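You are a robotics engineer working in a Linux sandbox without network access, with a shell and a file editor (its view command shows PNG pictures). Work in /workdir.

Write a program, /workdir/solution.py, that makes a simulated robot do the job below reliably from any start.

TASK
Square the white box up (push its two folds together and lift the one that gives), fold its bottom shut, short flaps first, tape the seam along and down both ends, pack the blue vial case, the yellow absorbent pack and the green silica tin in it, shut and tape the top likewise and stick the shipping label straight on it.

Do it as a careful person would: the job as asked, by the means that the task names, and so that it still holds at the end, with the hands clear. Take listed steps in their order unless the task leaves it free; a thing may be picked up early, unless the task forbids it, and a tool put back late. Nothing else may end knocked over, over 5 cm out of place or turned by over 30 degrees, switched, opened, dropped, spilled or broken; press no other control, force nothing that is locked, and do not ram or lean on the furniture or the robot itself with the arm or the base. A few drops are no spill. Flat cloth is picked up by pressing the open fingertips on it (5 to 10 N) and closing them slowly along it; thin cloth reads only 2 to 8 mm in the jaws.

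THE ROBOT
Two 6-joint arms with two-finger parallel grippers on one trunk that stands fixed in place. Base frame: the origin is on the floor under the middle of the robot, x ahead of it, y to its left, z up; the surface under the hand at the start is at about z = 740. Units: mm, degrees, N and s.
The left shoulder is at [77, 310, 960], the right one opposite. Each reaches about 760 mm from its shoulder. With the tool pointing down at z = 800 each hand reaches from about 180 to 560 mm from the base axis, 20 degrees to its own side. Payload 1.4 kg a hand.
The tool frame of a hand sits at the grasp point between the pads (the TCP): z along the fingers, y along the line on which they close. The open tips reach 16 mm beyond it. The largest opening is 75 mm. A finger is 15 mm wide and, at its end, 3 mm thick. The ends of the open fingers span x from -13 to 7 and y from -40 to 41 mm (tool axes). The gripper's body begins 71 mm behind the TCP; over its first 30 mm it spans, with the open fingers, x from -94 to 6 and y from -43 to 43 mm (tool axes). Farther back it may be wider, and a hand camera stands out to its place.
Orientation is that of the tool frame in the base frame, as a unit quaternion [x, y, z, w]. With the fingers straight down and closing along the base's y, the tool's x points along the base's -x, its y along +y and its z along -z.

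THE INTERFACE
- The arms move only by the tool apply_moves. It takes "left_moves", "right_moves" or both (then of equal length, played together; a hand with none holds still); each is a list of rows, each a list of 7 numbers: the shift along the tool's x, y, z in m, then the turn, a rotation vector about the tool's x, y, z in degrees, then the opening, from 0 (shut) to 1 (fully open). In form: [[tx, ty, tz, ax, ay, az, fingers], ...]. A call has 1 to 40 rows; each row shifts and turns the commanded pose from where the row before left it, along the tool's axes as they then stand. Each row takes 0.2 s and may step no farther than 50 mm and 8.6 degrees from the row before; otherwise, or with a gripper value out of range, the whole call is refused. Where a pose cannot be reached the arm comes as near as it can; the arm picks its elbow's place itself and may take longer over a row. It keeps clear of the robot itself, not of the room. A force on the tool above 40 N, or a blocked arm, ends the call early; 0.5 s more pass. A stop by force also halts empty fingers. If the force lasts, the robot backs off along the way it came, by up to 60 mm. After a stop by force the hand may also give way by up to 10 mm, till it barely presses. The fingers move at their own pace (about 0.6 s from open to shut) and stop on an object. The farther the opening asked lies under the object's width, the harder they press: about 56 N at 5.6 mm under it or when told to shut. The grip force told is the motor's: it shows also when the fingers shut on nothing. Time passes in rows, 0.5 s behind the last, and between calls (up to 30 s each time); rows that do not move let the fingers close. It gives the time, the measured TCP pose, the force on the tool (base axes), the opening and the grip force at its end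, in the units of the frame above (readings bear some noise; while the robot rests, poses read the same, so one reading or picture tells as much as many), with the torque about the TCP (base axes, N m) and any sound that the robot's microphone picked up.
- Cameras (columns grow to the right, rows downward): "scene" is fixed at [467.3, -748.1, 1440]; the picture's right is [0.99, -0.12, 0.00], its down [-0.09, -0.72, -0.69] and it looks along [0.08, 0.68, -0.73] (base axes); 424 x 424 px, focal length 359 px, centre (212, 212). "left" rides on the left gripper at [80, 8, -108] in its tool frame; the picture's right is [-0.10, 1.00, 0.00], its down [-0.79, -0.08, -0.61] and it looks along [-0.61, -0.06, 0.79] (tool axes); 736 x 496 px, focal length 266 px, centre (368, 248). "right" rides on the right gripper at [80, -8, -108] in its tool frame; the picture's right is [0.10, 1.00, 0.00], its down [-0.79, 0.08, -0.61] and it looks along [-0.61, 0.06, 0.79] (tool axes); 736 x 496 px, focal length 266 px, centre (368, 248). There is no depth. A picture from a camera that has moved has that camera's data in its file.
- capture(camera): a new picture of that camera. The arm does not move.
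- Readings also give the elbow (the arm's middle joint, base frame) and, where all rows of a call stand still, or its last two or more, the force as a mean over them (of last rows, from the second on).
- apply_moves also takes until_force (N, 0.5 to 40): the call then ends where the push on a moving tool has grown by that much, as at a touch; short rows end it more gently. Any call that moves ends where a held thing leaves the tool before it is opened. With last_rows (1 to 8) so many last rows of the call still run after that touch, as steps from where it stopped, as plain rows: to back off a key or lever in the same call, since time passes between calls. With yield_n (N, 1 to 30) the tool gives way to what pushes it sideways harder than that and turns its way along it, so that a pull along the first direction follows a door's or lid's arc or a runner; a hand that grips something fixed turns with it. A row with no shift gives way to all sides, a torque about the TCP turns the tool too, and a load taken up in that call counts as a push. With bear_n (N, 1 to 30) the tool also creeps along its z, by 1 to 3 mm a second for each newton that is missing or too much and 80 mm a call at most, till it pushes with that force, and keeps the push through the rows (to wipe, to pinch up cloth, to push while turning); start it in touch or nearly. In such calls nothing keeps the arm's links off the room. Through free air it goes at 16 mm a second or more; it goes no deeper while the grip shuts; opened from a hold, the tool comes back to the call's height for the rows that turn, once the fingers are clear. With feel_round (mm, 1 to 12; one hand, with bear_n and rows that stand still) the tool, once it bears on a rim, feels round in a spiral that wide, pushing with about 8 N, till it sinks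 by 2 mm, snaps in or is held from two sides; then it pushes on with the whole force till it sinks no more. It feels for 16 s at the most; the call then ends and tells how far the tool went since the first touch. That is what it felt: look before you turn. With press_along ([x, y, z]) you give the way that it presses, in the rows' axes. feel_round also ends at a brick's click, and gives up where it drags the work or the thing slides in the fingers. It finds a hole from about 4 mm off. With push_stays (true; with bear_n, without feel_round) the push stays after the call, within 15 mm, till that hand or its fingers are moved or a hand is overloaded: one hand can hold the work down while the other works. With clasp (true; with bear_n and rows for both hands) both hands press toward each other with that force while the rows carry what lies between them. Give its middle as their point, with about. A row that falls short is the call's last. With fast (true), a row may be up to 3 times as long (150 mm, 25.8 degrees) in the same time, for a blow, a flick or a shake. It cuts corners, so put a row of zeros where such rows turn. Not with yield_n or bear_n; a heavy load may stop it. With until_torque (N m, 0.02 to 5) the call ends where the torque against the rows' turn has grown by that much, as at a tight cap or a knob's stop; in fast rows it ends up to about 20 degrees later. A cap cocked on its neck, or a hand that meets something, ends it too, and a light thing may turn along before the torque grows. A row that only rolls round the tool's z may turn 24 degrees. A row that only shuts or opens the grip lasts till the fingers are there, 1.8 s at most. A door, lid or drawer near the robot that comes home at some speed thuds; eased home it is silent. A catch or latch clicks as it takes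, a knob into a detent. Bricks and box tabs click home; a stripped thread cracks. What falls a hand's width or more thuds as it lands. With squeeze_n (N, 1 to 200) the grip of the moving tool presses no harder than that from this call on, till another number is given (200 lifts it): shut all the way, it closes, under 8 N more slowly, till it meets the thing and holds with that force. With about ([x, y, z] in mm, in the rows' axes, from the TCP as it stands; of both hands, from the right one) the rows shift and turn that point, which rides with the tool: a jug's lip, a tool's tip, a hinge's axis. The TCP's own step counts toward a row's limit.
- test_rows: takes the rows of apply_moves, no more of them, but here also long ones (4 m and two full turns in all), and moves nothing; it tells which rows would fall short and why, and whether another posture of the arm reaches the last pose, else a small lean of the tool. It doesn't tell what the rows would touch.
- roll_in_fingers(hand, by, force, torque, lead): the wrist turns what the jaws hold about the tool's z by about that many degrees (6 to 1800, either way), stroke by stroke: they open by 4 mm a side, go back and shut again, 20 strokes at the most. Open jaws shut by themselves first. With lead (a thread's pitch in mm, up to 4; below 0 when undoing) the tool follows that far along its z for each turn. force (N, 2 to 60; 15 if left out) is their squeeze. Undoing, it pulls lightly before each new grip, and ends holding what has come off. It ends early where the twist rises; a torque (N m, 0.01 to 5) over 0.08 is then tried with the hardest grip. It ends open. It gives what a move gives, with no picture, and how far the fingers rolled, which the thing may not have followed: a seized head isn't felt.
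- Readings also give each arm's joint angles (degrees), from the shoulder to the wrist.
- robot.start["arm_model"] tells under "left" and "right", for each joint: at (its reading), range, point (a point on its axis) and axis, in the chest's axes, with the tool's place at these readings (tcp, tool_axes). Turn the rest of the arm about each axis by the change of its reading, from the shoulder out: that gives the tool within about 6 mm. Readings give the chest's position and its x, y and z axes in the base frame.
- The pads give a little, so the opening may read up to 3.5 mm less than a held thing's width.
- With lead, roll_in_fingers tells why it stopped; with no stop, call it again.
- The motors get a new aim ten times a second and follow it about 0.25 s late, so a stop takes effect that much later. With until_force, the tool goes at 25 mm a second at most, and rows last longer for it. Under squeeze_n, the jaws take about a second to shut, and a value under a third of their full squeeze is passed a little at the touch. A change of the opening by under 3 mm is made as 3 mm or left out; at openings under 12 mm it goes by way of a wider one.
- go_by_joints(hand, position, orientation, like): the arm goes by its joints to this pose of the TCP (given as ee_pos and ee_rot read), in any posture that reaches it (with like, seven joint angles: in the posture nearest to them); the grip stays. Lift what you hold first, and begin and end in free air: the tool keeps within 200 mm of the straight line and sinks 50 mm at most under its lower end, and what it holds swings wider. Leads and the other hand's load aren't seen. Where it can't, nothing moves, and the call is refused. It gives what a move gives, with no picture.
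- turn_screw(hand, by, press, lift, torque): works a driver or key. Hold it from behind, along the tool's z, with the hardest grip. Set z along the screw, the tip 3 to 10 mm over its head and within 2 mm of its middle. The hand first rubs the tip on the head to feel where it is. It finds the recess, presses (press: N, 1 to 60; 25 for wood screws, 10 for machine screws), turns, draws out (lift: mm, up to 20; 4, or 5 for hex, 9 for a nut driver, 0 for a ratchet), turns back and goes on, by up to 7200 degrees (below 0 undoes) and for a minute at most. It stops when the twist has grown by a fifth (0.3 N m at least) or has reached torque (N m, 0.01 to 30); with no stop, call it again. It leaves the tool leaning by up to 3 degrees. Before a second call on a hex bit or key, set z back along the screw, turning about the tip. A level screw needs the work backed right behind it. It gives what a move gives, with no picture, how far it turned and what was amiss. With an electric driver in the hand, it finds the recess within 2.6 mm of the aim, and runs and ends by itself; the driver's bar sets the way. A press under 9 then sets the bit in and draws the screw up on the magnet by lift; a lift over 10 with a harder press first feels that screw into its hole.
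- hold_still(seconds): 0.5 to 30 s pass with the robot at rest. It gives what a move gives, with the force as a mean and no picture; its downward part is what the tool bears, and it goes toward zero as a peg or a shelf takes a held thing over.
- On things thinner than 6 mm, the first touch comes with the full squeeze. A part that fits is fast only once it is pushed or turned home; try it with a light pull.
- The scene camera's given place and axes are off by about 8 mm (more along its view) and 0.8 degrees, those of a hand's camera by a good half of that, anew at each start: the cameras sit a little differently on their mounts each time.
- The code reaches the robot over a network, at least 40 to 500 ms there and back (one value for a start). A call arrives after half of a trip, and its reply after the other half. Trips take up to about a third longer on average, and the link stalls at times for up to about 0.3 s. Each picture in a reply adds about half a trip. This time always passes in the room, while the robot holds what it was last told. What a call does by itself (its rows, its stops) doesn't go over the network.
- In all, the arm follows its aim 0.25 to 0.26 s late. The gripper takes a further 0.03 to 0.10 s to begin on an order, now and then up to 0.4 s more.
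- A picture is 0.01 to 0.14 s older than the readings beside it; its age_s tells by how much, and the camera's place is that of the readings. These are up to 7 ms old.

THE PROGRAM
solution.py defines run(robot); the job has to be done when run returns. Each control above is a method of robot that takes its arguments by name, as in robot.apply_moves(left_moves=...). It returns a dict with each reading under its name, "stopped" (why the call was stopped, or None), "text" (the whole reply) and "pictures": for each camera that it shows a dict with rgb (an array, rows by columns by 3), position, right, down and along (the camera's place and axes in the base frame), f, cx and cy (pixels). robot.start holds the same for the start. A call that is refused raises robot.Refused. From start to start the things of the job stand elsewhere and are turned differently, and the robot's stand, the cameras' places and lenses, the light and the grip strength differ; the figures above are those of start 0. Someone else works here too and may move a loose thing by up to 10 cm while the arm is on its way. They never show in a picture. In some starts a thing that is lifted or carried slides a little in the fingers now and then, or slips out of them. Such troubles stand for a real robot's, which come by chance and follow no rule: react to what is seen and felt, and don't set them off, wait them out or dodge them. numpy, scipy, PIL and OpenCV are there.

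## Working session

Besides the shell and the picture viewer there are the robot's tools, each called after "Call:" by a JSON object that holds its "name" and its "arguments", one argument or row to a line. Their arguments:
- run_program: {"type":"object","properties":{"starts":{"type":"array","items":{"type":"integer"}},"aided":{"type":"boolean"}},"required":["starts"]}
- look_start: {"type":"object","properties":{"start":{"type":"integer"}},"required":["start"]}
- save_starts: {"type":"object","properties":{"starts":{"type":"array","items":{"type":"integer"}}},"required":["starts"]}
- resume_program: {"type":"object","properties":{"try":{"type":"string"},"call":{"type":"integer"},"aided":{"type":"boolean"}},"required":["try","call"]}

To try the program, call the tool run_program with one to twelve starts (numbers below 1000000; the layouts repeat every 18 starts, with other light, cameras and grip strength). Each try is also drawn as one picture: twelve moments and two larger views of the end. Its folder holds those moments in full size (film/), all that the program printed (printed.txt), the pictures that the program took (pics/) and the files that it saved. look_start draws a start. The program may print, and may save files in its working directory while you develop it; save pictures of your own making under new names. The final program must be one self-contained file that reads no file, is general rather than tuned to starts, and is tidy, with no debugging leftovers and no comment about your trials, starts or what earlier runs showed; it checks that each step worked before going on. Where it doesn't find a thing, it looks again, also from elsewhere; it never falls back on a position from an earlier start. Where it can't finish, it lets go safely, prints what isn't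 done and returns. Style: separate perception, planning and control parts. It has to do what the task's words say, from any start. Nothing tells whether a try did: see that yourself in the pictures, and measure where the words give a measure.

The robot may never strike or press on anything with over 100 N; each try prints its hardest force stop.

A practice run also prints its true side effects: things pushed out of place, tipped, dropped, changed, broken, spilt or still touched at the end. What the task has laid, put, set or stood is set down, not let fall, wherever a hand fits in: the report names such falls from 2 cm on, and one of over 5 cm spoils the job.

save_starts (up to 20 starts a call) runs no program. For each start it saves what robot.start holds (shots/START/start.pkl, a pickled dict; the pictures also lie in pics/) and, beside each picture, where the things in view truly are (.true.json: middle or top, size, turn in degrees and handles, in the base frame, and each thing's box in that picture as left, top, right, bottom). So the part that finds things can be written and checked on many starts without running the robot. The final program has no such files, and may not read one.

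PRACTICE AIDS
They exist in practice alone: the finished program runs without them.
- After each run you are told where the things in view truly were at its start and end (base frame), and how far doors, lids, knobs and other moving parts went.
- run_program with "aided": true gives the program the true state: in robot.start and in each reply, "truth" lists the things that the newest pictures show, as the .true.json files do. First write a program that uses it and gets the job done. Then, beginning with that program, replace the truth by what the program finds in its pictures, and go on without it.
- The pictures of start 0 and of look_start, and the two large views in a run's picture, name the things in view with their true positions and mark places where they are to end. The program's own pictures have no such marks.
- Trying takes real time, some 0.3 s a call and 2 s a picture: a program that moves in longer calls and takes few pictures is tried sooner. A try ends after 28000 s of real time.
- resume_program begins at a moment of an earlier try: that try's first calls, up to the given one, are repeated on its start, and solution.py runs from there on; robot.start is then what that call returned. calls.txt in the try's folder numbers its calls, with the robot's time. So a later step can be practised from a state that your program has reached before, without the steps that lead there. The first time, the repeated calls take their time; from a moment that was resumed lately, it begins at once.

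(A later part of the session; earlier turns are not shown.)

```bash
cd /workdir && wc -l src/*.py && cat src/e_planning2.py
```

```text
   209 src/a_geometry.py
    86 src/b_shapes.py
   283 src/c_models.py
   592 src/d_perception.py
   113 src/e_planning.py
   236 src/e_planning2.py
   505 src/e_planning3.py
   200 src/f_control.py
   513 src/g_job.py
  2737 total


# --- scripts, and how they are fitted to the table ------------------------------------

# The aims of the hands, the model of the thing that they work on, whether the fingers may touch
# it, the model of a thing that the first of the hands carries, and whether the pose is binding.
Pose = namedtuple("Pose", "aims worked touching carried binding")
Plan = namedtuple("Plan", "values place script worst in_the_way")
# An arm's shape: whole, in two parts, and as the robot takes it to be; its shortfalls toward
# its joints' limits and the table, and those toward the things that stand about.
Posture = namedtuple("Posture", "shape fingers rest as_told strain nearness")
# A shortfall is 0 where there is ample room and 10 where there is none left.
AMPLE, BEARABLE = 4.0, 7.5


class Script(dict):
    """Named runs of poses. A hand that has no aim in a pose stays where it is."""

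    def add(self, name, worked=None, touching=True, carried=None, **aims):
        self.setdefault(name, []).append(Pose(aims, worked, touching, carried, True))

    def then(self, following):
        """Makes the place at which this script ends suit the one that is to follow."""
        self["then"] = [pose._replace(binding=False) for pose in following.poses[::2]]
        return self

    @property
    def poses(self):
        aims, poses = {}, []
        for pose in (pose for run in self.values() for pose in run):
            aims = {**pose.aims, **{hand: aim for hand, aim in aims.items() if hand not in pose.aims}}
            poses.append(pose._replace(aims=aims))
        return poses

    @property
    def sweep(self):
        """Balls for all that moves."""
        groups = []
        for pose in self.poses:
            groups += [arm_shape(hand, joints_at(hand, aim.tool), aim.grip) for hand, aim in pose.aims.items()]
            groups += [bulk(model) for model in (pose.worked, pose.carried) if model]
        return balls(*groups)


class Recipe:
    """Writes a script for things from free values: ranges as (least, usual, most), choices as lists."""

    def __init__(self, write, free, station=None, values=()):
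        self.write, self.free, self.station, self.values = write, free, station, dict(values)

    def __call__(self, *things, **values):
        usual = {name: free[0] if isinstance(free, list) else free[1] for name, free in self.free.items()}
        return self.write(*things, **{**usual, **self.values, **values})

    def given(self, **values):
        """The same recipe with these values settled."""
        free = {name: free for name, free in self.free.items() if name not in values}
        return Recipe(self.write, free, self.station, {**self.values, **values})

    def like(self, values):
        """The same recipe with these values as its usual ones."""
        free = {name: (free[0], values[name], free[2]) if isinstance(free, tuple) else free
                for name, free in self.free.items()}
        return Recipe(self.write, free, self.station, self.values)

    def here(self):
        return Recipe(self.write, self.free, None, self.values)


def recipe(station=None, **free):
    """A station holds the ranges of x, y and yaw within which the thing may be shifted first."""
    return lambda write: Recipe(write, free, station)


def bulk(model):
    return balls((model.edges[::2], 2.0), (model.skin[::3], 2.0))


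def shortfall(room, wanted):
    return 10 * np.maximum(1 - np.asarray(room) / wanted, 0)


class Planner:
    """Tunes a recipe till its poses are within reach and clear of what stands about."""

    def __init__(self, bench, offsets, thing, *also_handled):
        self.bench, self.offsets, self.thing, self.also_handled = bench, offsets, thing, also_handled
        handled = [one.name for one in (thing, *also_handled)]
        others = [other for other in bench.things.values() if other.name not in handled]
        groups = [bench.fixtures] + [other.model.blocks for other in others]
        self.names = np.array(["fixtures"] + [other.name for other in others])
        self.blocks = [b for group in groups for b in group]
        self.firsts = np.cumsum([0] + [len(group) for group in groups[:-1]])
        self.already = np.max([self._crowding(one.model) for one in (thing, *also_handled)], axis=0)
        self._postures = {}

    def plan(self, recipe, movable=()):
        """A plan for the thing where it stands if that will do, and round the movable items if that can be."""
        plan = self._plan_at(recipe, None, movable)
        if plan.worst > AMPLE and recipe.station:
            shifted = self._plan_at(recipe, recipe.station, movable)
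            if shifted.worst < plan.worst - 2 * (plan.worst < BEARABLE):
                plan = shifted
        if plan.worst > BEARABLE:
            raise NoRoom(f"there is no room to work on the {self.thing.name}")
        return plan

    def _plan_at(self, recipe, station, movable):
        plan = self._tune(recipe, station, movable)
        if plan.worst < BEARABLE and plan.in_the_way:
            around = self._tune(recipe.like(plan.values), station, ())
            if around.worst < AMPLE:
                return around
        return plan

    def _tune(self, recipe, station, movable):
        ranges = {name: free for name, free in recipe.free.items() if isinstance(free, tuple)}
        choices = {name: free for name, free in recipe.free.items() if isinstance(free, list)}
        choices = [dict(zip(choices, chosen)) for chosen in product(*choices.values())]
        low, usual, high = np.array([*ranges.values(), *(station or ())], float).reshape(-1, 3).T
        scale, fixed = (high - low) / 4, ~np.isin(self.names, list(movable))
        low, high = (low - usual) / scale, (high - usual) / scale

        def weigh(steps, chosen):
            numbers = usual + steps * scale
            values = {**dict(zip(ranges, numbers)), **chosen}
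            place = level(*numbers[-3:]) if station else None
            script = recipe(self.thing.at(place or self.thing.place), *self.also_handled, **values)
            own, others = self.shortfalls(script)
            misfit = np.concatenate([own.ravel(), others[:, fixed].ravel()])
            in_the_way = self.names[~fixed & (others.max(0) > AMPLE)].tolist()
            return np.concatenate([misfit, 0.7 * steps]), Plan(values, place, script, misfit.max(), in_the_way)

        def best(starts, count):
            return sorted(starts, key=lambda start: np.linalg.norm(weigh(*start)[0]))[:count]

        def starts():
            yield from best([(0 * usual, chosen) for chosen in choices], 2)
            random = np.random.default_rng(0)
            yield from best([(0.8 * random.uniform(low, high), choices[k % len(choices)])
                             for k in range(5 * len(usual))], 8)

        plans = []
        for steps, chosen in starts():
            if len(usual):
                steps = descend(lambda steps: weigh(steps, chosen)[0], steps, low, high)
            plans.append(weigh(steps, chosen)[1])
            good_enough = min(AMPLE + 0.8 * (len(plans) - 1), BEARABLE - 0.5)
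            if min(plan.worst for plan in plans) < good_enough or recipe.station and not station:
                break
        return min(plans, key=lambda plan: plan.worst)

    def _nearness(self, shape, wanted):
        return shortfall(np.minimum.reduceat(gaps(shape, self.blocks), self.firsts), wanted)

    def _crowding(self, model):
        """How far a thing comes too near to each of the others and, last, to the table's edge."""
        low = model.edges[model.edges[:, 2] < TABLE + 14]
        return np.append(self._nearness(bulk(model), 22), shortfall(self.bench.inset(low).min(initial=99) + 35, 35))

    def _posture(self, hand, aim):
        key = hand, aim.grip, aim.tool.p.tobytes(), aim.tool.R.tobytes(), aim.push.tobytes()
        if key not in self._postures:
            if len(self._postures) > 1000:
                self._postures.clear()
            q, told = joints_at(hand, aim.tool), told_joints(hand, aim, self.offsets[hand])
            shape = arm_shape(hand, q, aim.grip)
            fingers, rest = (Balls(*(part[(shape.radii == 0) == kind] for part in shape)) for kind in (True, False))
            margin = min(joint_margin(q), joint_margin(told) + 1)
            self._postures[key] = Posture(
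                shape, fingers, rest, guarded(hand, told, arm_shape(hand, told, aim.grip)),
                shortfall((margin, gaps(rest, [self.bench.table])[0]), (12, 14)), self._nearness(shape, 20))
        return self._postures[key]

    def shortfalls(self, script):
        """For each pose: those of the hands at their work, and those toward each other thing."""
        own, others = [], []
        for pose in script.poses:
            mine, near = np.zeros(11), np.zeros((4, len(self.names)))
            arms = [self._posture(hand, aim) for hand, aim in pose.aims.items()]
            for k, arm in enumerate(arms):
                mine[4 * k:4 * k + 2], near[k] = arm.strain, arm.nearness
                if pose.worked:
                    mine[4 * k + 2] = shortfall(gaps(arm.rest, pose.worked.blocks).min(), 10)
                    mine[4 * k + 3] = shortfall(gaps(arm.fingers, pose.worked.blocks).min() + 11 * pose.touching, 8)
            if len(arms) == 2:
                room = gap_between(arms[0].as_told, arms[1].as_told)
                mine[8] = shortfall(min(room, gap_between(arms[0].shape, arms[1].shape)) if room < 70 else room, 30)
            if pose.carried:
                near[2] = self._nearness(bulk(pose.carried), 16)
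                if len(arms) == 2:
                    mine[9] = shortfall(gaps(arms[1].shape, pose.carried.blocks).min(), 14)
                elif pose.worked and not pose.touching:
                    mine[9] = shortfall(gaps(bulk(pose.carried), pose.worked.blocks).min(), 25)
            if pose.worked:
                *near[3], mine[10] = np.maximum(self._crowding(pose.worked) - self.already, 0)
            own.append(mine if pose.binding else AMPLE * mine / (mine + 8))
            others.append(near if pose.binding else AMPLE * near / (near + 8))
        return np.array(own), np.vstack(others)

    def free_spot(self, hand, sweep):
        """A place for the thing within easy reach, well away from all else and from a sweep."""
        spots = GRID[::3, ::3].reshape(-1, 3)
        reach = np.linalg.norm((spots - arm_base(hand))[:, :2], axis=1)
        spots = spots[(reach > 260) & (reach < 500) & (self.bench.inset(spots) > 45) & (spots[:, 1] < self.bench.left - 130)]
        reach = np.linalg.norm((spots - arm_base(hand))[:, :2], axis=1)
        low = sweep.centres[:, 2] - sweep.radii < TABLE + 60
        swept = (cdist(spots[:, :2], sweep.centres[low, :2]) - sweep.radii[low]).min(1, initial=999)
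        beside = np.array([gaps(balls((spot + UP * 25, 0)), self.blocks).min() for spot in spots])
        worth = (np.minimum(swept, 110) + np.minimum(beside, 100) + 0.25 * np.minimum(SIDE[hand] * spots[:, 1], 450)
                 - 0.05 * np.linalg.norm(spots - self.thing.place.p, axis=1) - 0.6 * np.maximum(reach - 410, 0))
        size = self.thing.size[0] / 2
        worth[(swept < size + 20) | (beside < size + 20)] = -np.inf
        if np.isinf(worth.max(initial=-np.inf)):
            raise Trouble(f"there is no free place for the {self.thing.name}")
        return spots[worth.argmax()]


def descend(misfit, values, low, high):
    """The values between bounds, sought from the ones given, that make the sum of squared misfits small."""
    now = misfit(values)
    for _ in range(10):
        if np.abs(now).max() < 1.5:
            break
        slopes = np.column_stack([misfit(values + step * 0.05) - now for step in np.eye(len(values))]) / 0.05
        pull = -slopes.T @ now
        slopes[:, ((values <= low) & (pull < 0)) | ((values >= high) & (pull > 0))] = 0
        trials = [np.clip(values - np.linalg.solve(slopes.T @ slopes + damping * np.eye(len(values)), slopes.T @ now),
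                          low, high) for damping in (0.3, 5, 60, 800)]
        after, best = min(((misfit(trial), trial) for trial in trials), key=lambda pair: pair[0] @ pair[0])
        gain = now @ now - after @ after
        if gain > 0:
            values, now = best, after
        if gain < 1 + 0.03 * now @ now:
            break
    return values
```

```bash
cd /workdir && cat src/g_job.py | head -420
```

```text
# ======================================================================================
# The job
# ======================================================================================

# Postures of the left arm from which its camera sees the table; the right arm mirrors them.
SURVEY = ((-29, -42, 145, 18, 24, -59), (-53, -42, 149, 23, -53, 20), (-25, 15, 95, 50, 0, -25),
          (14, 10, 95, 58, 0, 0), (16, 10, 104, 29, 63, 99), (-55, -15, 111, 70, -19, 95),
          (30, 30, 103, 62, 60, -81), (-10, -25, 125, 45, 10, 0))
LOOKOUTS = (SURVEY[7], SURVEY[0], SURVEY[1], SURVEY[3])
UNKNOWN_TABLE = [block((900, 0, 790), (1280, 2000, 100)), block((900, 0, 900), (520, 2000, 400))]


class Worker:
    """Looks, makes room, and picks things up and puts them down."""

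    def __init__(self, robot):
        self.arms = Arms(robot)
        self.eyes = Eyes(robot, self.arms)
        self.bench = Bench()
        self.things = self.bench.things
        self.homes = {}
        self.movable = set(ITEM_SIZE)

    @property
    def free_hands(self):
        return [hand for hand in HANDS if not self.arms.load[hand]]

    def travel(self, **goals):
        self.arms.travel([*self.bench.blocks(), self.bench.table], **goals)

    def planner(self, *things):
        return Planner(self.bench, self.arms.offsets, *things)

    def survey(self):
        for hand in HANDS:
            self.arms.anchor(hand)
        views, readings = [], []
        for posture in SURVEY:
            self.arms.travel(TRUNK + UNKNOWN_TABLE, **postured(posture, HANDS))
            views += self.eyes.look(*(CAMERAS if posture in LOOKOUTS[::2] else HANDS))
            readings += [self.arms.readings(hand) for hand in HANDS]
        self.eyes.calibrate(views, readings, self.bench)
        for name in (FLAT, *LOOSE):
            if name not in self.things:
                self.see(name)

    def lookouts(self):
        """Gives the views from where the hands are, and then those from one place after another."""
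        yield self.eyes.look()
        for posture in LOOKOUTS:
            self.travel(**postured(posture, self.free_hands))
            yield self.eyes.look()

    def glance(self, name, views, *states):
        """Looks for a thing in some views, and tells whether it was found."""
        self.bench.review(views, name)
        return self.bench.find(name, views, states)

    def seek(self, name, *states):
        return any(self.glance(name, views, *states) for views in accumulate(self.lookouts()))

    def see(self, name, *states):
        if not self.seek(name, *states):
            if name in ITEM_SIZE:
                self.things.pop(name, None)
            raise Trouble(f"the {name} is not to be seen")
        return self.things[name]

    def shown_as(self, colour, points):
        """The share of some points that are seen to have a colour."""
        for views in self.lookouts():
            share = share_coloured(points, colour, views, self.bench.blocks())
            if share is not None:
                return share
        raise Trouble("the work is not to be seen")

    def make_room(self, recipe, name, *also):
        """Moves what has to be moved for a recipe, and gives it with all its values settled."""
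        for _ in range(7):
            plan = self.planner(*(self.things[one] for one in (name, *also))).plan(recipe, self.movable)
            if plan.in_the_way:
                self.set_aside(plan.in_the_way[0], plan.script.sweep)
            elif plan.place:
                self.shift(name, plan.place)
            else:
                return recipe.given(**plan.values)
            recipe = recipe.like(plan.values)
        raise Trouble(f"no room can be made to work on the {name}")

    def prepare(self, recipe, *names):
        """Takes the hands to the first pose of a recipe, and gives it settled for the things as seen from there."""
        for _ in range(4):
            settled = self.make_room(recipe, *names)
            before = [self.things[name] for name in names]
            self.travel(**settled(*before)["ready"][0].aims)
            if not has_moved(before[-1], self.see(names[-1])):
                self.travel(**settled(*(self.things[name] for name in names))["ready"][0].aims)
                return settled
        raise Trouble(f"the {names[-1]} does not stay where it is")

    def script(self, recipe, *names):
        return self.prepare(recipe, *names)(*(self.things[name] for name in names))

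    def shift(self, name, goal):
        script = self.script((dragging if name == FLAT else shifting).given(goal=goal), name)
        self.arms.follow(script["take"], 5)
        self.arms.follow(script["shift"], 7, 2)
        self.bench.put(self.things[name].at(goal))
        self.arms.follow(script["leave"])
        self.see(name)

    def pick_up(self, name, hand, script):
        thing = self.things[name]
        self.arms.follow(script["near"], 10)
        if self.bench.find(name, self.eyes.look(hand, "scene")) and has_moved(thing, self.things[name]):
            raise Trouble(f"the {name} has been moved")
        self.arms.follow(script["take"], 10)
        self.arms.grip(thing.holding.squeeze, **{hand: 0.0})
        if not self.grips(hand, thing):
            raise Trouble(f"the {name} is not in the fingers")
        self.homes.setdefault(name, thing.place)
        self.arms.load[hand] = Load(thing, script.grasp)
        del self.things[name]
        self.arms.follow(script["lift"], 10)
        self.check_hold(hand)

    def grips(self, hand, thing):
        return abs(self.arms.width(hand) - thing.holding.width) < 7

    def check_hold(self, hand):
        thing = self.arms.load[hand].thing
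        if not self.grips(hand, thing):
            raise Trouble(f"the {thing.name} has slipped from the fingers")

    def put_down(self, hand, place):
        """Sets what a hand carries down from just above a place, and lets go of it."""
        thing, grasp = self.arms.load[hand]
        self.arms.move(5, **{hand: place @ grasp})
        self.arms.load[hand] = None
        self.bench.put(thing.at(place))
        self.arms.grip(**{hand: thing.holding.opening})
        self.arms.move(12, **{hand: (place @ grasp).backed(75)})

    def move_thing(self, name, hand, recipe, *beside):
        script = self.script(recipe, *beside, name)
        self.pick_up(name, hand, script)
        self.arms.follow(script["carry"], 20, 5)
        self.put_down(hand, script.result.place)
        self.see(name)

    def set_aside(self, name, sweep):
        """Moves an item out of the way of a sweep, or at least to where it can be gripped."""
        item, hand = self.things[name], nearer_hand(self.things[name])
        self.movable.discard(name)
        try:
            self.move_thing(name, hand, setting_aside.given(hand=hand, spot=self.planner(item).free_spot(hand, sweep)))
        except NoRoom:
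            script = self.script(drawing_in.given(hand=nearer_hand(self.things[name])), name)
            self.bench.put(script.result)
            self.arms.follow(script["draw"], 5)
            self.see(name)
        finally:
            self.movable.add(name)

    def put_back(self, hand):
        """Sets what a hand carries down where it was taken from."""
        thing, grasp = self.arms.load[hand]
        self.travel(**{**REST, hand: (thing.place @ grasp).raised(60)})
        self.check_hold(hand)
        self.put_down(hand, thing.place)

    def let_go(self):
        """Frees both hands after a mishap and takes them to rest."""
        self.arms.relax(*HANDS)
        for hand in HANDS:
            if self.arms.load[hand] and not self.grips(hand, self.arms.load[hand].thing):
                self.arms.load[hand] = None
        for hand in self.free_hands:
            with suppress(Trouble):
                self.arms.withdraw(hand)
        for hand in HANDS:
            if self.arms.load[hand] and self.arms.load[hand].thing.name != LABEL:
                self.put_back(hand)
        self.travel(**REST)


def postured(posture, hands):
    return {hand: Aim(tool_at(hand, mirrored(hand, posture)), 1.0) for hand in hands}


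def has_moved(before, after, by=16, turned_by=8):
    distance, angle = before.place.apart(after.place)
    return distance > by or before.on_side != after.on_side or not before.is_round and angle > turned_by


def nearer_hand(thing):
    return "left" if thing.place.p[1] > 0 else "right"


ATTEMPTS = 5


class Job(Worker):
    """The steps of the task. Each can be taken up again from the state in which a mishap has left it."""

    def __init__(self, robot):
        super().__init__(robot)
        self.packed = {}

    def steps(self):
        return [("find the things", self.survey),
                ("square the box up", self.square_up),
                ("stand the box on end", self.stand_up),
                ("fold the bottom's short flaps in", self.fold_short),
                ("shut and tape the bottom", self.shut_and_tape),
                ("turn the box over", self.turn_over),
                *((f"pack the {name}", partial(self.pack, name)) for name in STOWAGE),
                ("fold the top's short flaps in", self.fold_short),
                ("shut and tape the top", self.shut_and_tape),
                ("put the tape gun back", self.return_gun),
                ("stick the label on", self.stick_label)]

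    def persist(self, step):
        for attempt in range(ATTEMPTS):
            try:
                if attempt and self.things:
                    self.recover()
                return step()
            except Trouble as trouble:
                print(f"A try failed, as {trouble}.")
        raise Trouble(f"{ATTEMPTS} tries in a row failed")

    def recover(self):
        """Frees the hands and finds out how the box stands and where things that were lost now are."""
        self.let_go()
        if FLAT in self.things and not self.seek(FLAT):
            self.bench.put(Carton(BOX, self.things.pop(FLAT).place @ lying(30), tip=90.0, lean=60.0))
        if BOX in self.things:
            self.see(BOX, *self.box.upsets)
        if GUN not in self.things:
            self.see(GUN)
        for name in set(ITEM_SIZE) - set(self.things) - set(self.packed):
            if self.seek(name) and BOX in self.things:
                if self.box.surrounds(self.things[name]):
                    self.packed[name] = self.things.pop(name)

    @property
    def box(self):
        return self.things[BOX]

    def change_box(self, **changes):
        self.bench.put(replace(self.box, **changes))

    def tip_of(self, hand):
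        return self.arms.tool(hand) @ self.arms.aim[hand].at

    def lift_fold(self):
        """Brings the fold of the flat box half way up, and gives the script by which that goes on."""
        recipe = self.prepare(opening.given(height=UPPER_LAYER), FLAT)
        flat, height, wanted = self.things[FLAT], UPPER_LAYER + 2, UPPER_LAYER
        self.arms.follow(recipe(flat)["sound"], 4)
        table = self.tip_of("right")[2]
        for _ in range(9):
            script = recipe(flat, height=height)
            self.arms.follow(script["take"], 4)
            reached, span = self.tip_of("right")[2] - table, self.tip_of("left") - self.tip_of("right")
            if self.arms.pushing("right") @ unit(span) < 5:
                self.arms.move(8, left=script["take"][0].aims["left"], right=script["ready"][0].aims["right"])
                height, wanted = height - 3, wanted - 0.7
                continue
            if abs(reached - wanted) < 0.8:
                self.arms.follow(script["lift"], 5)
                if np.linalg.norm(self.tip_of("left") - self.tip_of("right")) < np.linalg.norm(span) - 9:
                    self.things.pop(FLAT)
                    return script
                self.arms.follow(script["lift"][-2:2:-1] + script["take"][-1:], 5)
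                wanted += 1.0
            self.arms.follow(script["take"][-2::-1], 5)
            height += wanted - reached
        raise Trouble("the fold does not give")

    def square_up(self):
        if FLAT in self.things:
            script = self.lift_fold()
        elif self.box.lean > 30:
            script = self.script(opening.given(height=-6).here(), BOX)
            self.arms.follow(script["sound"][:1] + script["take"] + script.get("lift", []), 4)
        else:
            return
        self.bench.put(script.result)
        self.arms.follow(script["raise"] + script["clear"], 5)
        self.travel(left=REST["left"])
        self.arms.follow(script["over"], 6)
        if self.see(BOX, *self.box.upsets[2:]).lean > 30:
            raise Trouble("the box has sprung back too far")

    def stand_up(self):
        self.square_up()
        if self.box.tip == 0:
            return
        script = self.script(standing_up, BOX)
        self.arms.follow(script["take"], 8)
        self.arms.grip(25, left=0.0, right=0.0)
        self.arms.follow(script["turn"], 8, 2.5)
        self.arms.follow(script["rest"], 3)
        self.arms.grip(3, left=0.0, right=0.0)
        self.arms.follow(script["swing"], 3)
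        before = self.box
        self.bench.put(script.result)
        self.arms.grip(left=0.5, right=0.5)
        self.arms.follow(script["leave"], 10)
        if self.see(BOX, before).tip != 0:
            raise Trouble("the box has not stood up")

    def lay_down(self):
        script, before = self.script(laying_down, BOX), self.box
        self.arms.follow(script["take"], 4)
        self.arms.follow(script["turn"], 6)
        self.bench.put(script.result)
        self.arms.follow(script["leave"], 4)
        if self.see(BOX, before).tip != 90:
            raise Trouble("the box has not lain down")

    def turn_over(self):
        if not self.box.bottom_shut:
            self.change_box(tip=180.0, lean=0.0, flaps=UPRIGHT, bottom_shut=True)
        if self.box.tip == 180:
            self.lay_down()
        self.stand_up()

    def bend(self, recipe, hand, flap):
        script = self.script(recipe.given(hand=hand, flap=flap), BOX)
        self.bench.put(script.result)
        self.arms.follow(script["take"], 10)
        self.arms.follow(script["bend"], 6, 4, squeeze=25)
        self.arms.follow(script["leave"], 12)

    def push_flaps(self, recipe):
        script = self.script(recipe, BOX)
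        self.bench.put(script.result)
        self.arms.follow(script["fold"], 6, 4)
        self.arms.follow(script["leave"], 10, 4)
        return self.see(BOX).flaps

    def fold_short(self):
        self.make_room(folding_short, BOX)
        for hand, flap in zip(HANDS, SHORT_FLAPS):
            if self.box.flaps[flap] < 10:
                self.bend(bending_short, hand, flap)
        if min(self.push_flaps(folding_short)[:2]) < 70:
            raise Trouble("a short flap has sprung back too far")
        self.bench.put(self.box.folded(90, *SHORT_FLAPS))

    def fold_long(self):
        for flap in LONG_FLAPS:
            if self.box.flaps[flap] < 20:
                self.bend(bending_long, "left", flap)
        if min(self.push_flaps(folding_long)[2:]) < 36:
            raise Trouble("a long flap has sprung back too far")

    def shut_and_tape(self):
        if GUN not in self.homes:
            self.move_thing(GUN, "right", parking_gun)
        self.make_room(taping.given(grasp=WORKING_GRASP), BOX, GUN)
        if min(self.box.flaps[2:]) < 36:
            self.fold_long()
            self.make_room(taping.given(grasp=WORKING_GRASP), BOX, GUN)
        self.take_gun()
        self.tape()
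        self.put_back("right")
        self.see(GUN)
        box = self.see(BOX).frame
        if self.shown_as("orange", box @ SEAM) < 0.8 or self.shown_as("orange", box @ TAIL) < 0.3:
            self.bench.put(self.box.folded(65, *LONG_FLAPS))
            raise Trouble("the tape does not cover the seam")

    def take_gun(self):
        try:
            script = self.script(taking_gun, GUN)
        except NoRoom:
            self.move_thing(GUN, "right", parking_gun)
            script = self.script(taking_gun, GUN)
        self.pick_up(GUN, "right", script)

    def check_box(self, views):
        before = self.box
        if not self.bench.find(BOX, views) or has_moved(before, self.box):
            raise Trouble("the box has been moved")

    def true_grasp(self):
        """The grasp of the gun, corrected across the seam by how the left hand's camera sees its tape."""
        gun, grasp = self.arms.load["right"]
        tool = self.arms.tool("right")
        held = tool @ grasp.inverse
        slide = slide_in_jaws(gun.form.at(held), held @ ROLL_FACE, tool, self.eyes.look("right", hiding=["right"], nearest=30))
        if slide is None or slide > 13:
            raise Trouble("the tape gun has slid in the fingers")
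        view = self.eyes.look("left", hiding=["left"])
        self.check_box(view + self.eyes.look("scene"))
        held = self.arms.aim["right"].tool @ grasp.inverse
        off = fit_across(LOOSE_TAPE.at(held), held.R[:, 2], view, self.box.model.blocks)
        if off is None:
            raise Trouble("the tape is not to be seen in the gun")
        return grasp.shifted(-off * UP)

    def tape(self):
        gun, grasp = self.arms.load["right"]
        recipe = taping.given(**self.planner(self.box, gun).plan(taping.given(grasp=grasp).here()).values)
        self.travel(**recipe(self.box, gun, grasp=grasp)["ready"][0].aims)
        self.check_hold("right")
        grasp = self.true_grasp()
        for name, poses in recipe(self.box, gun, grasp=grasp).items():
            if name == "swap":
                self.arms.travel(self.bench.blocks(BOX) + poses[0].worked.blocks, left=poses[0].aims["left"])
            else:
                self.arms.follow(poses, 8 if name in ("ready", "let go", "brace", "leave") else 4)
            if name == "wall" and "rip" not in self.arms.heard:
                raise Trouble("the tape has not taken hold on the end wall")
```

```bash
cd /workdir && sed -n 420,513p src/g_job.py; cat dev/lib.py; cat dev/mk.py
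```

```text
                raise Trouble("the tape has not taken hold on the end wall")
        self.change_box(flaps=SHUT)

    def return_gun(self):
        home = self.things[GUN].at(self.homes[GUN])
        if has_moved(home, self.things[GUN]):
            self.move_thing(GUN, "right", returning_gun.given(home=home.place), BOX)
        if has_moved(home, self.things[GUN], 30, 15):
            raise Trouble("the tape gun is not back in its place")

    def prepare_packing(self, name):
        """An item that cannot be gripped in a way that suits the box is first laid elsewhere."""
        base = self.packed[CASE].size[2] if name == TIN else 0
        for _ in range(3):
            try:
                return self.prepare(packing.given(hand=nearer_hand(self.things[name]), base=base), BOX, name)
            except NoRoom:
                self.set_aside(name, bulk(self.box.model))
        raise NoRoom(f"there is no room to pack the {name}")

    def carry_in(self, name):
        recipe = self.prepare_packing(name)
        item, hand = self.things[name], recipe.values["hand"]
        script = recipe(self.box, item)
        self.pick_up(name, hand, script)
        self.travel(**{hand: script["above"][0].aims[hand]._replace(grip=0.0)})
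        self.check_hold(hand)
        self.check_box(self.eyes.look())
        script = recipe(self.box, item)
        way_in = [pose.aims[hand]._replace(grip=0.0) for pose in script["above"] + script["lower"]]
        self.arms.move(10, **{hand: way_in[:-1]})
        self.arms.move(5, **{hand: way_in[-1]})
        self.arms.load[hand], self.packed[name] = None, item
        self.arms.grip(**{hand: script["leave"][0].aims[hand].grip})
        self.arms.follow(script["leave"], 12)

    def pack(self, name):
        if name in self.things:
            self.carry_in(name)
        view = self.eyes.look(self.prepare(peering, BOX).values["hand"])
        if (share_coloured(self.box.frame @ INSIDE, MODELS[name].colours[0], view, ()) or 0) < 0.02:
            self.packed.pop(name, None)
            raise Trouble(f"the {name} is not to be seen in the box")
        self.packed.setdefault(name, Item(name, self.box.place))

    def peel_label(self):
        recipe = self.make_room(peeling, FEEDER)
        self.make_room(labelling.given(grasp=recipe(self.things[FEEDER]).grasp), BOX)
        script = self.script(peeling.like(recipe.values).given(flipped=recipe.values["flipped"]), FEEDER)
        feeder = self.things[FEEDER].place
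        self.arms.follow(script["take"], 5)
        self.arms.grip(left=0.0)
        if self.arms.width("left") > 1.5:
            raise Trouble("the fingers have caught the feeder's edge")
        self.arms.follow(script["peel"], 5)
        if (share_coloured(feeder @ LABEL_BED, "pale", self.eyes.look("left"), ()) or 0) > 0.35:
            raise Trouble("the label has not come off the feeder")
        self.bench.put(Thing(BARE_FEEDER, self.things.pop(FEEDER).place))
        self.arms.load["left"] = Load(Thing(LABEL, feeder), script.grasp)

    def lay_label(self):
        script = self.script(labelling.given(grasp=self.arms.load["left"].grasp).here(), BOX)
        self.arms.load["left"] = None
        self.arms.follow(script["lay"], 4)
        self.arms.follow(script["press"], 6)
        self.arms.follow(script["let go"], 4)
        self.travel(**script["away"][0].aims)
        self.arms.follow(script["dab"], 14)
        self.travel(**REST)

    def stick_label(self):
        if FEEDER in self.things:
            self.peel_label()
        if self.arms.load["left"]:
            self.lay_label()
        box = self.see(BOX).frame
        if all(self.shown_as("orange", box @ (UNDER_LABEL * vec(1, half, 1))) > 0.15 for half in (-1, 1)):
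            raise Trouble("the label is not where it should be on the box")


def run(robot):
    job = Job(robot)
    steps = job.steps()
    try:
        while steps:
            job.persist(steps[0][1])
            steps.pop(0)
    except Exception as failure:
        print(f"Giving up, as {failure}. Not done: " + "; ".join(what for what, _ in steps) + ".")
        for tidy in (job.let_go, job.return_gun) if job.homes.get(GUN) else (job.let_go,):
            with suppress(Exception):
                tidy()
    else:
        print("The box is packed, taped and labelled.")
import pickle,glob,time,sys
for f in sorted(glob.glob('/workdir/src/[a-y]_*.py')): exec(compile(open(f).read(),f,'exec'))
exec(open('/workdir/dev/harness.py').read())
np.set_printoptions(precision=1,suppress=True,linewidth=200)
def given(p): return Frame(p['position'],np.column_stack([p['right'],p['down'],p['along']]))
def mkview(p,white=np.ones(3)):
    c=p['cam']; robot=balls(*(arm_shape(h,p['q'][h],p['w'][h]/75) for h in HANDS))
    return View(c,p,given(p) if c=='scene' else tool_at(c,p['q'][c])@camera_mount(c),robot,white,110)
def truth_of(log):
    T={}
    for p in log:
        t=p['truth'] or []; t=t['things'] if isinstance(t,dict) else t
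        for x in t: T[x['name']]=x
    return T
def true_frames(T):
    o={}
    for n,k,d in ((CASE,CASE,0),(PACK,PACK,0),(TIN,TIN,0),(GUN,'red tape gun',0),(FEEDER,'label feeder',90)):
        if k in T: o[n]=level(*T[k]['centre'][:2],T[k]['yaw']+d)
    if GUN in o: o[GUN]=o[GUN]@Frame((37.5,8.5,0))
    if 'white box' in T: o[FLAT]=level(*T['white box']['centre'][:2],T['white box']['yaw']+90)@Frame((0,-75,0))
    if 'box leaflet' in T: o[LEAFLET]=level(*T['box leaflet']['centre'][:2],T['box leaflet']['yaw']+90)@Frame((-96.5,0,0))
    return o
def overlay(view,model,blocks=(),scale=1):
    im=cv2.resize(view.rgb[:,:,::-1],None,fx=scale,fy=scale,interpolation=cv2.INTER_CUBIC); m=cv2.resize(view.free,im.shape[1::-1])==0; im[m]=(im[m]*0.7+[60,0,0]).astype(np.uint8)
    s=view.shows(model.edges,[*model.blocks,*blocks]); u=(view.project(model.edges[s])[0]+.5)*scale-.5
    for x in u: cv2.circle(im,tuple((x*16).astype(int).tolist()),20,(255,0,255),-1,cv2.LINE_AA,4)
    return im
def montage(ims,cols,w=None,name='a'):
    if w: ims=[cv2.resize(i,(w,int(i.shape[0]*w/i.shape[1])),interpolation=cv2.INTER_AREA) for i in ims]
    H=max(i.shape[0] for i in ims); W=max(i.shape[1] for i in ims); ims=[cv2.copyMakeBorder(i,0,H-i.shape[0],0,W-i.shape[1],0) for i in ims]; ims+=[ims[0]*0]*(-len(ims)%cols)
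    cv2.imwrite(f'/workdir/v/{name}.png',np.vstack([np.hstack(ims[i:i+cols]) for i in range(0,len(ims),cols)]))
def diff(a,b,period=360): return np.r_[(a.p-b.p)[:2],wrap(a.yaw-b.yaw,period)]

def look_of(r,n):
    o=loads(open(glob.glob(f'/workdir/runs/{r}*/look{int(n):03d}.pkl')[0],'rb').read()); vs=[]
    for name,p,cam,free,white in o['views']:
        v=View(name,{**p,'rgb':cv2.imdecode(p['rgb'],1)},cam,None,white,110); v.free=cv2.imdecode(free,0); vs.append(v)
    b=Bench(); b.near,b.right,b.left=o['bench']; b.things.update(o['things']); o['views'],o['bench']=vs,b; return o
"""mk.py [FIRST [LAST]] [-s run/tag] [-x extra.py] [-raw] [-final]"""
import sys,glob,base64,zlib,pickle,re
A=sys.argv[1:]; src=''.join(open(f).read() for f in sorted(glob.glob('/workdir/src/[a-y]_*.py')))
def opt(k):
    if k in A: i=A.index(k); v=A[i+1]; del A[i:i+2]; return v
st,ex=opt('-s'),opt('-x'); N=[int(a) for a in A if a.isdigit()]
if '-final' not in A:
    S=None
    if st:
        r,tag=st.split('/'); d=glob.glob(f'/workdir/runs/{r}*')[0]
        if tag[0]=='l':
            exec(open('/workdir/dev/lib.py').read()); o=loads(open(f'{d}/look{int(tag[1:]):03d}.pkl','rb').read(),Proxy.__new__(Proxy)); b=dumps((o['n'],o['job']))
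        else: b=open(f'{d}/cp_{tag}.pkl','rb').read()
        S=base64.b64encode(zlib.compress(b)).decode()
        print(d.split('/')[-1],re.findall(rf'== {tag} call \d+',open(glob.glob(d+'/log.txt')[0] if glob.glob(d+'/log.txt') else d+'/printed.txt').read()))
    src+=open('/workdir/dev/harness.py').read()+f'STATE={S!r}\nFIRST={N[0] if N else 0}\nLAST={N[1] if len(N)>1 else 99}\nRAW={"-raw" in A}\nEXTRA={(open(ex).read() if ex else None)!r}\n'
open('/workdir/solution.py','w').write(src); compile(src,'solution.py','exec')
```

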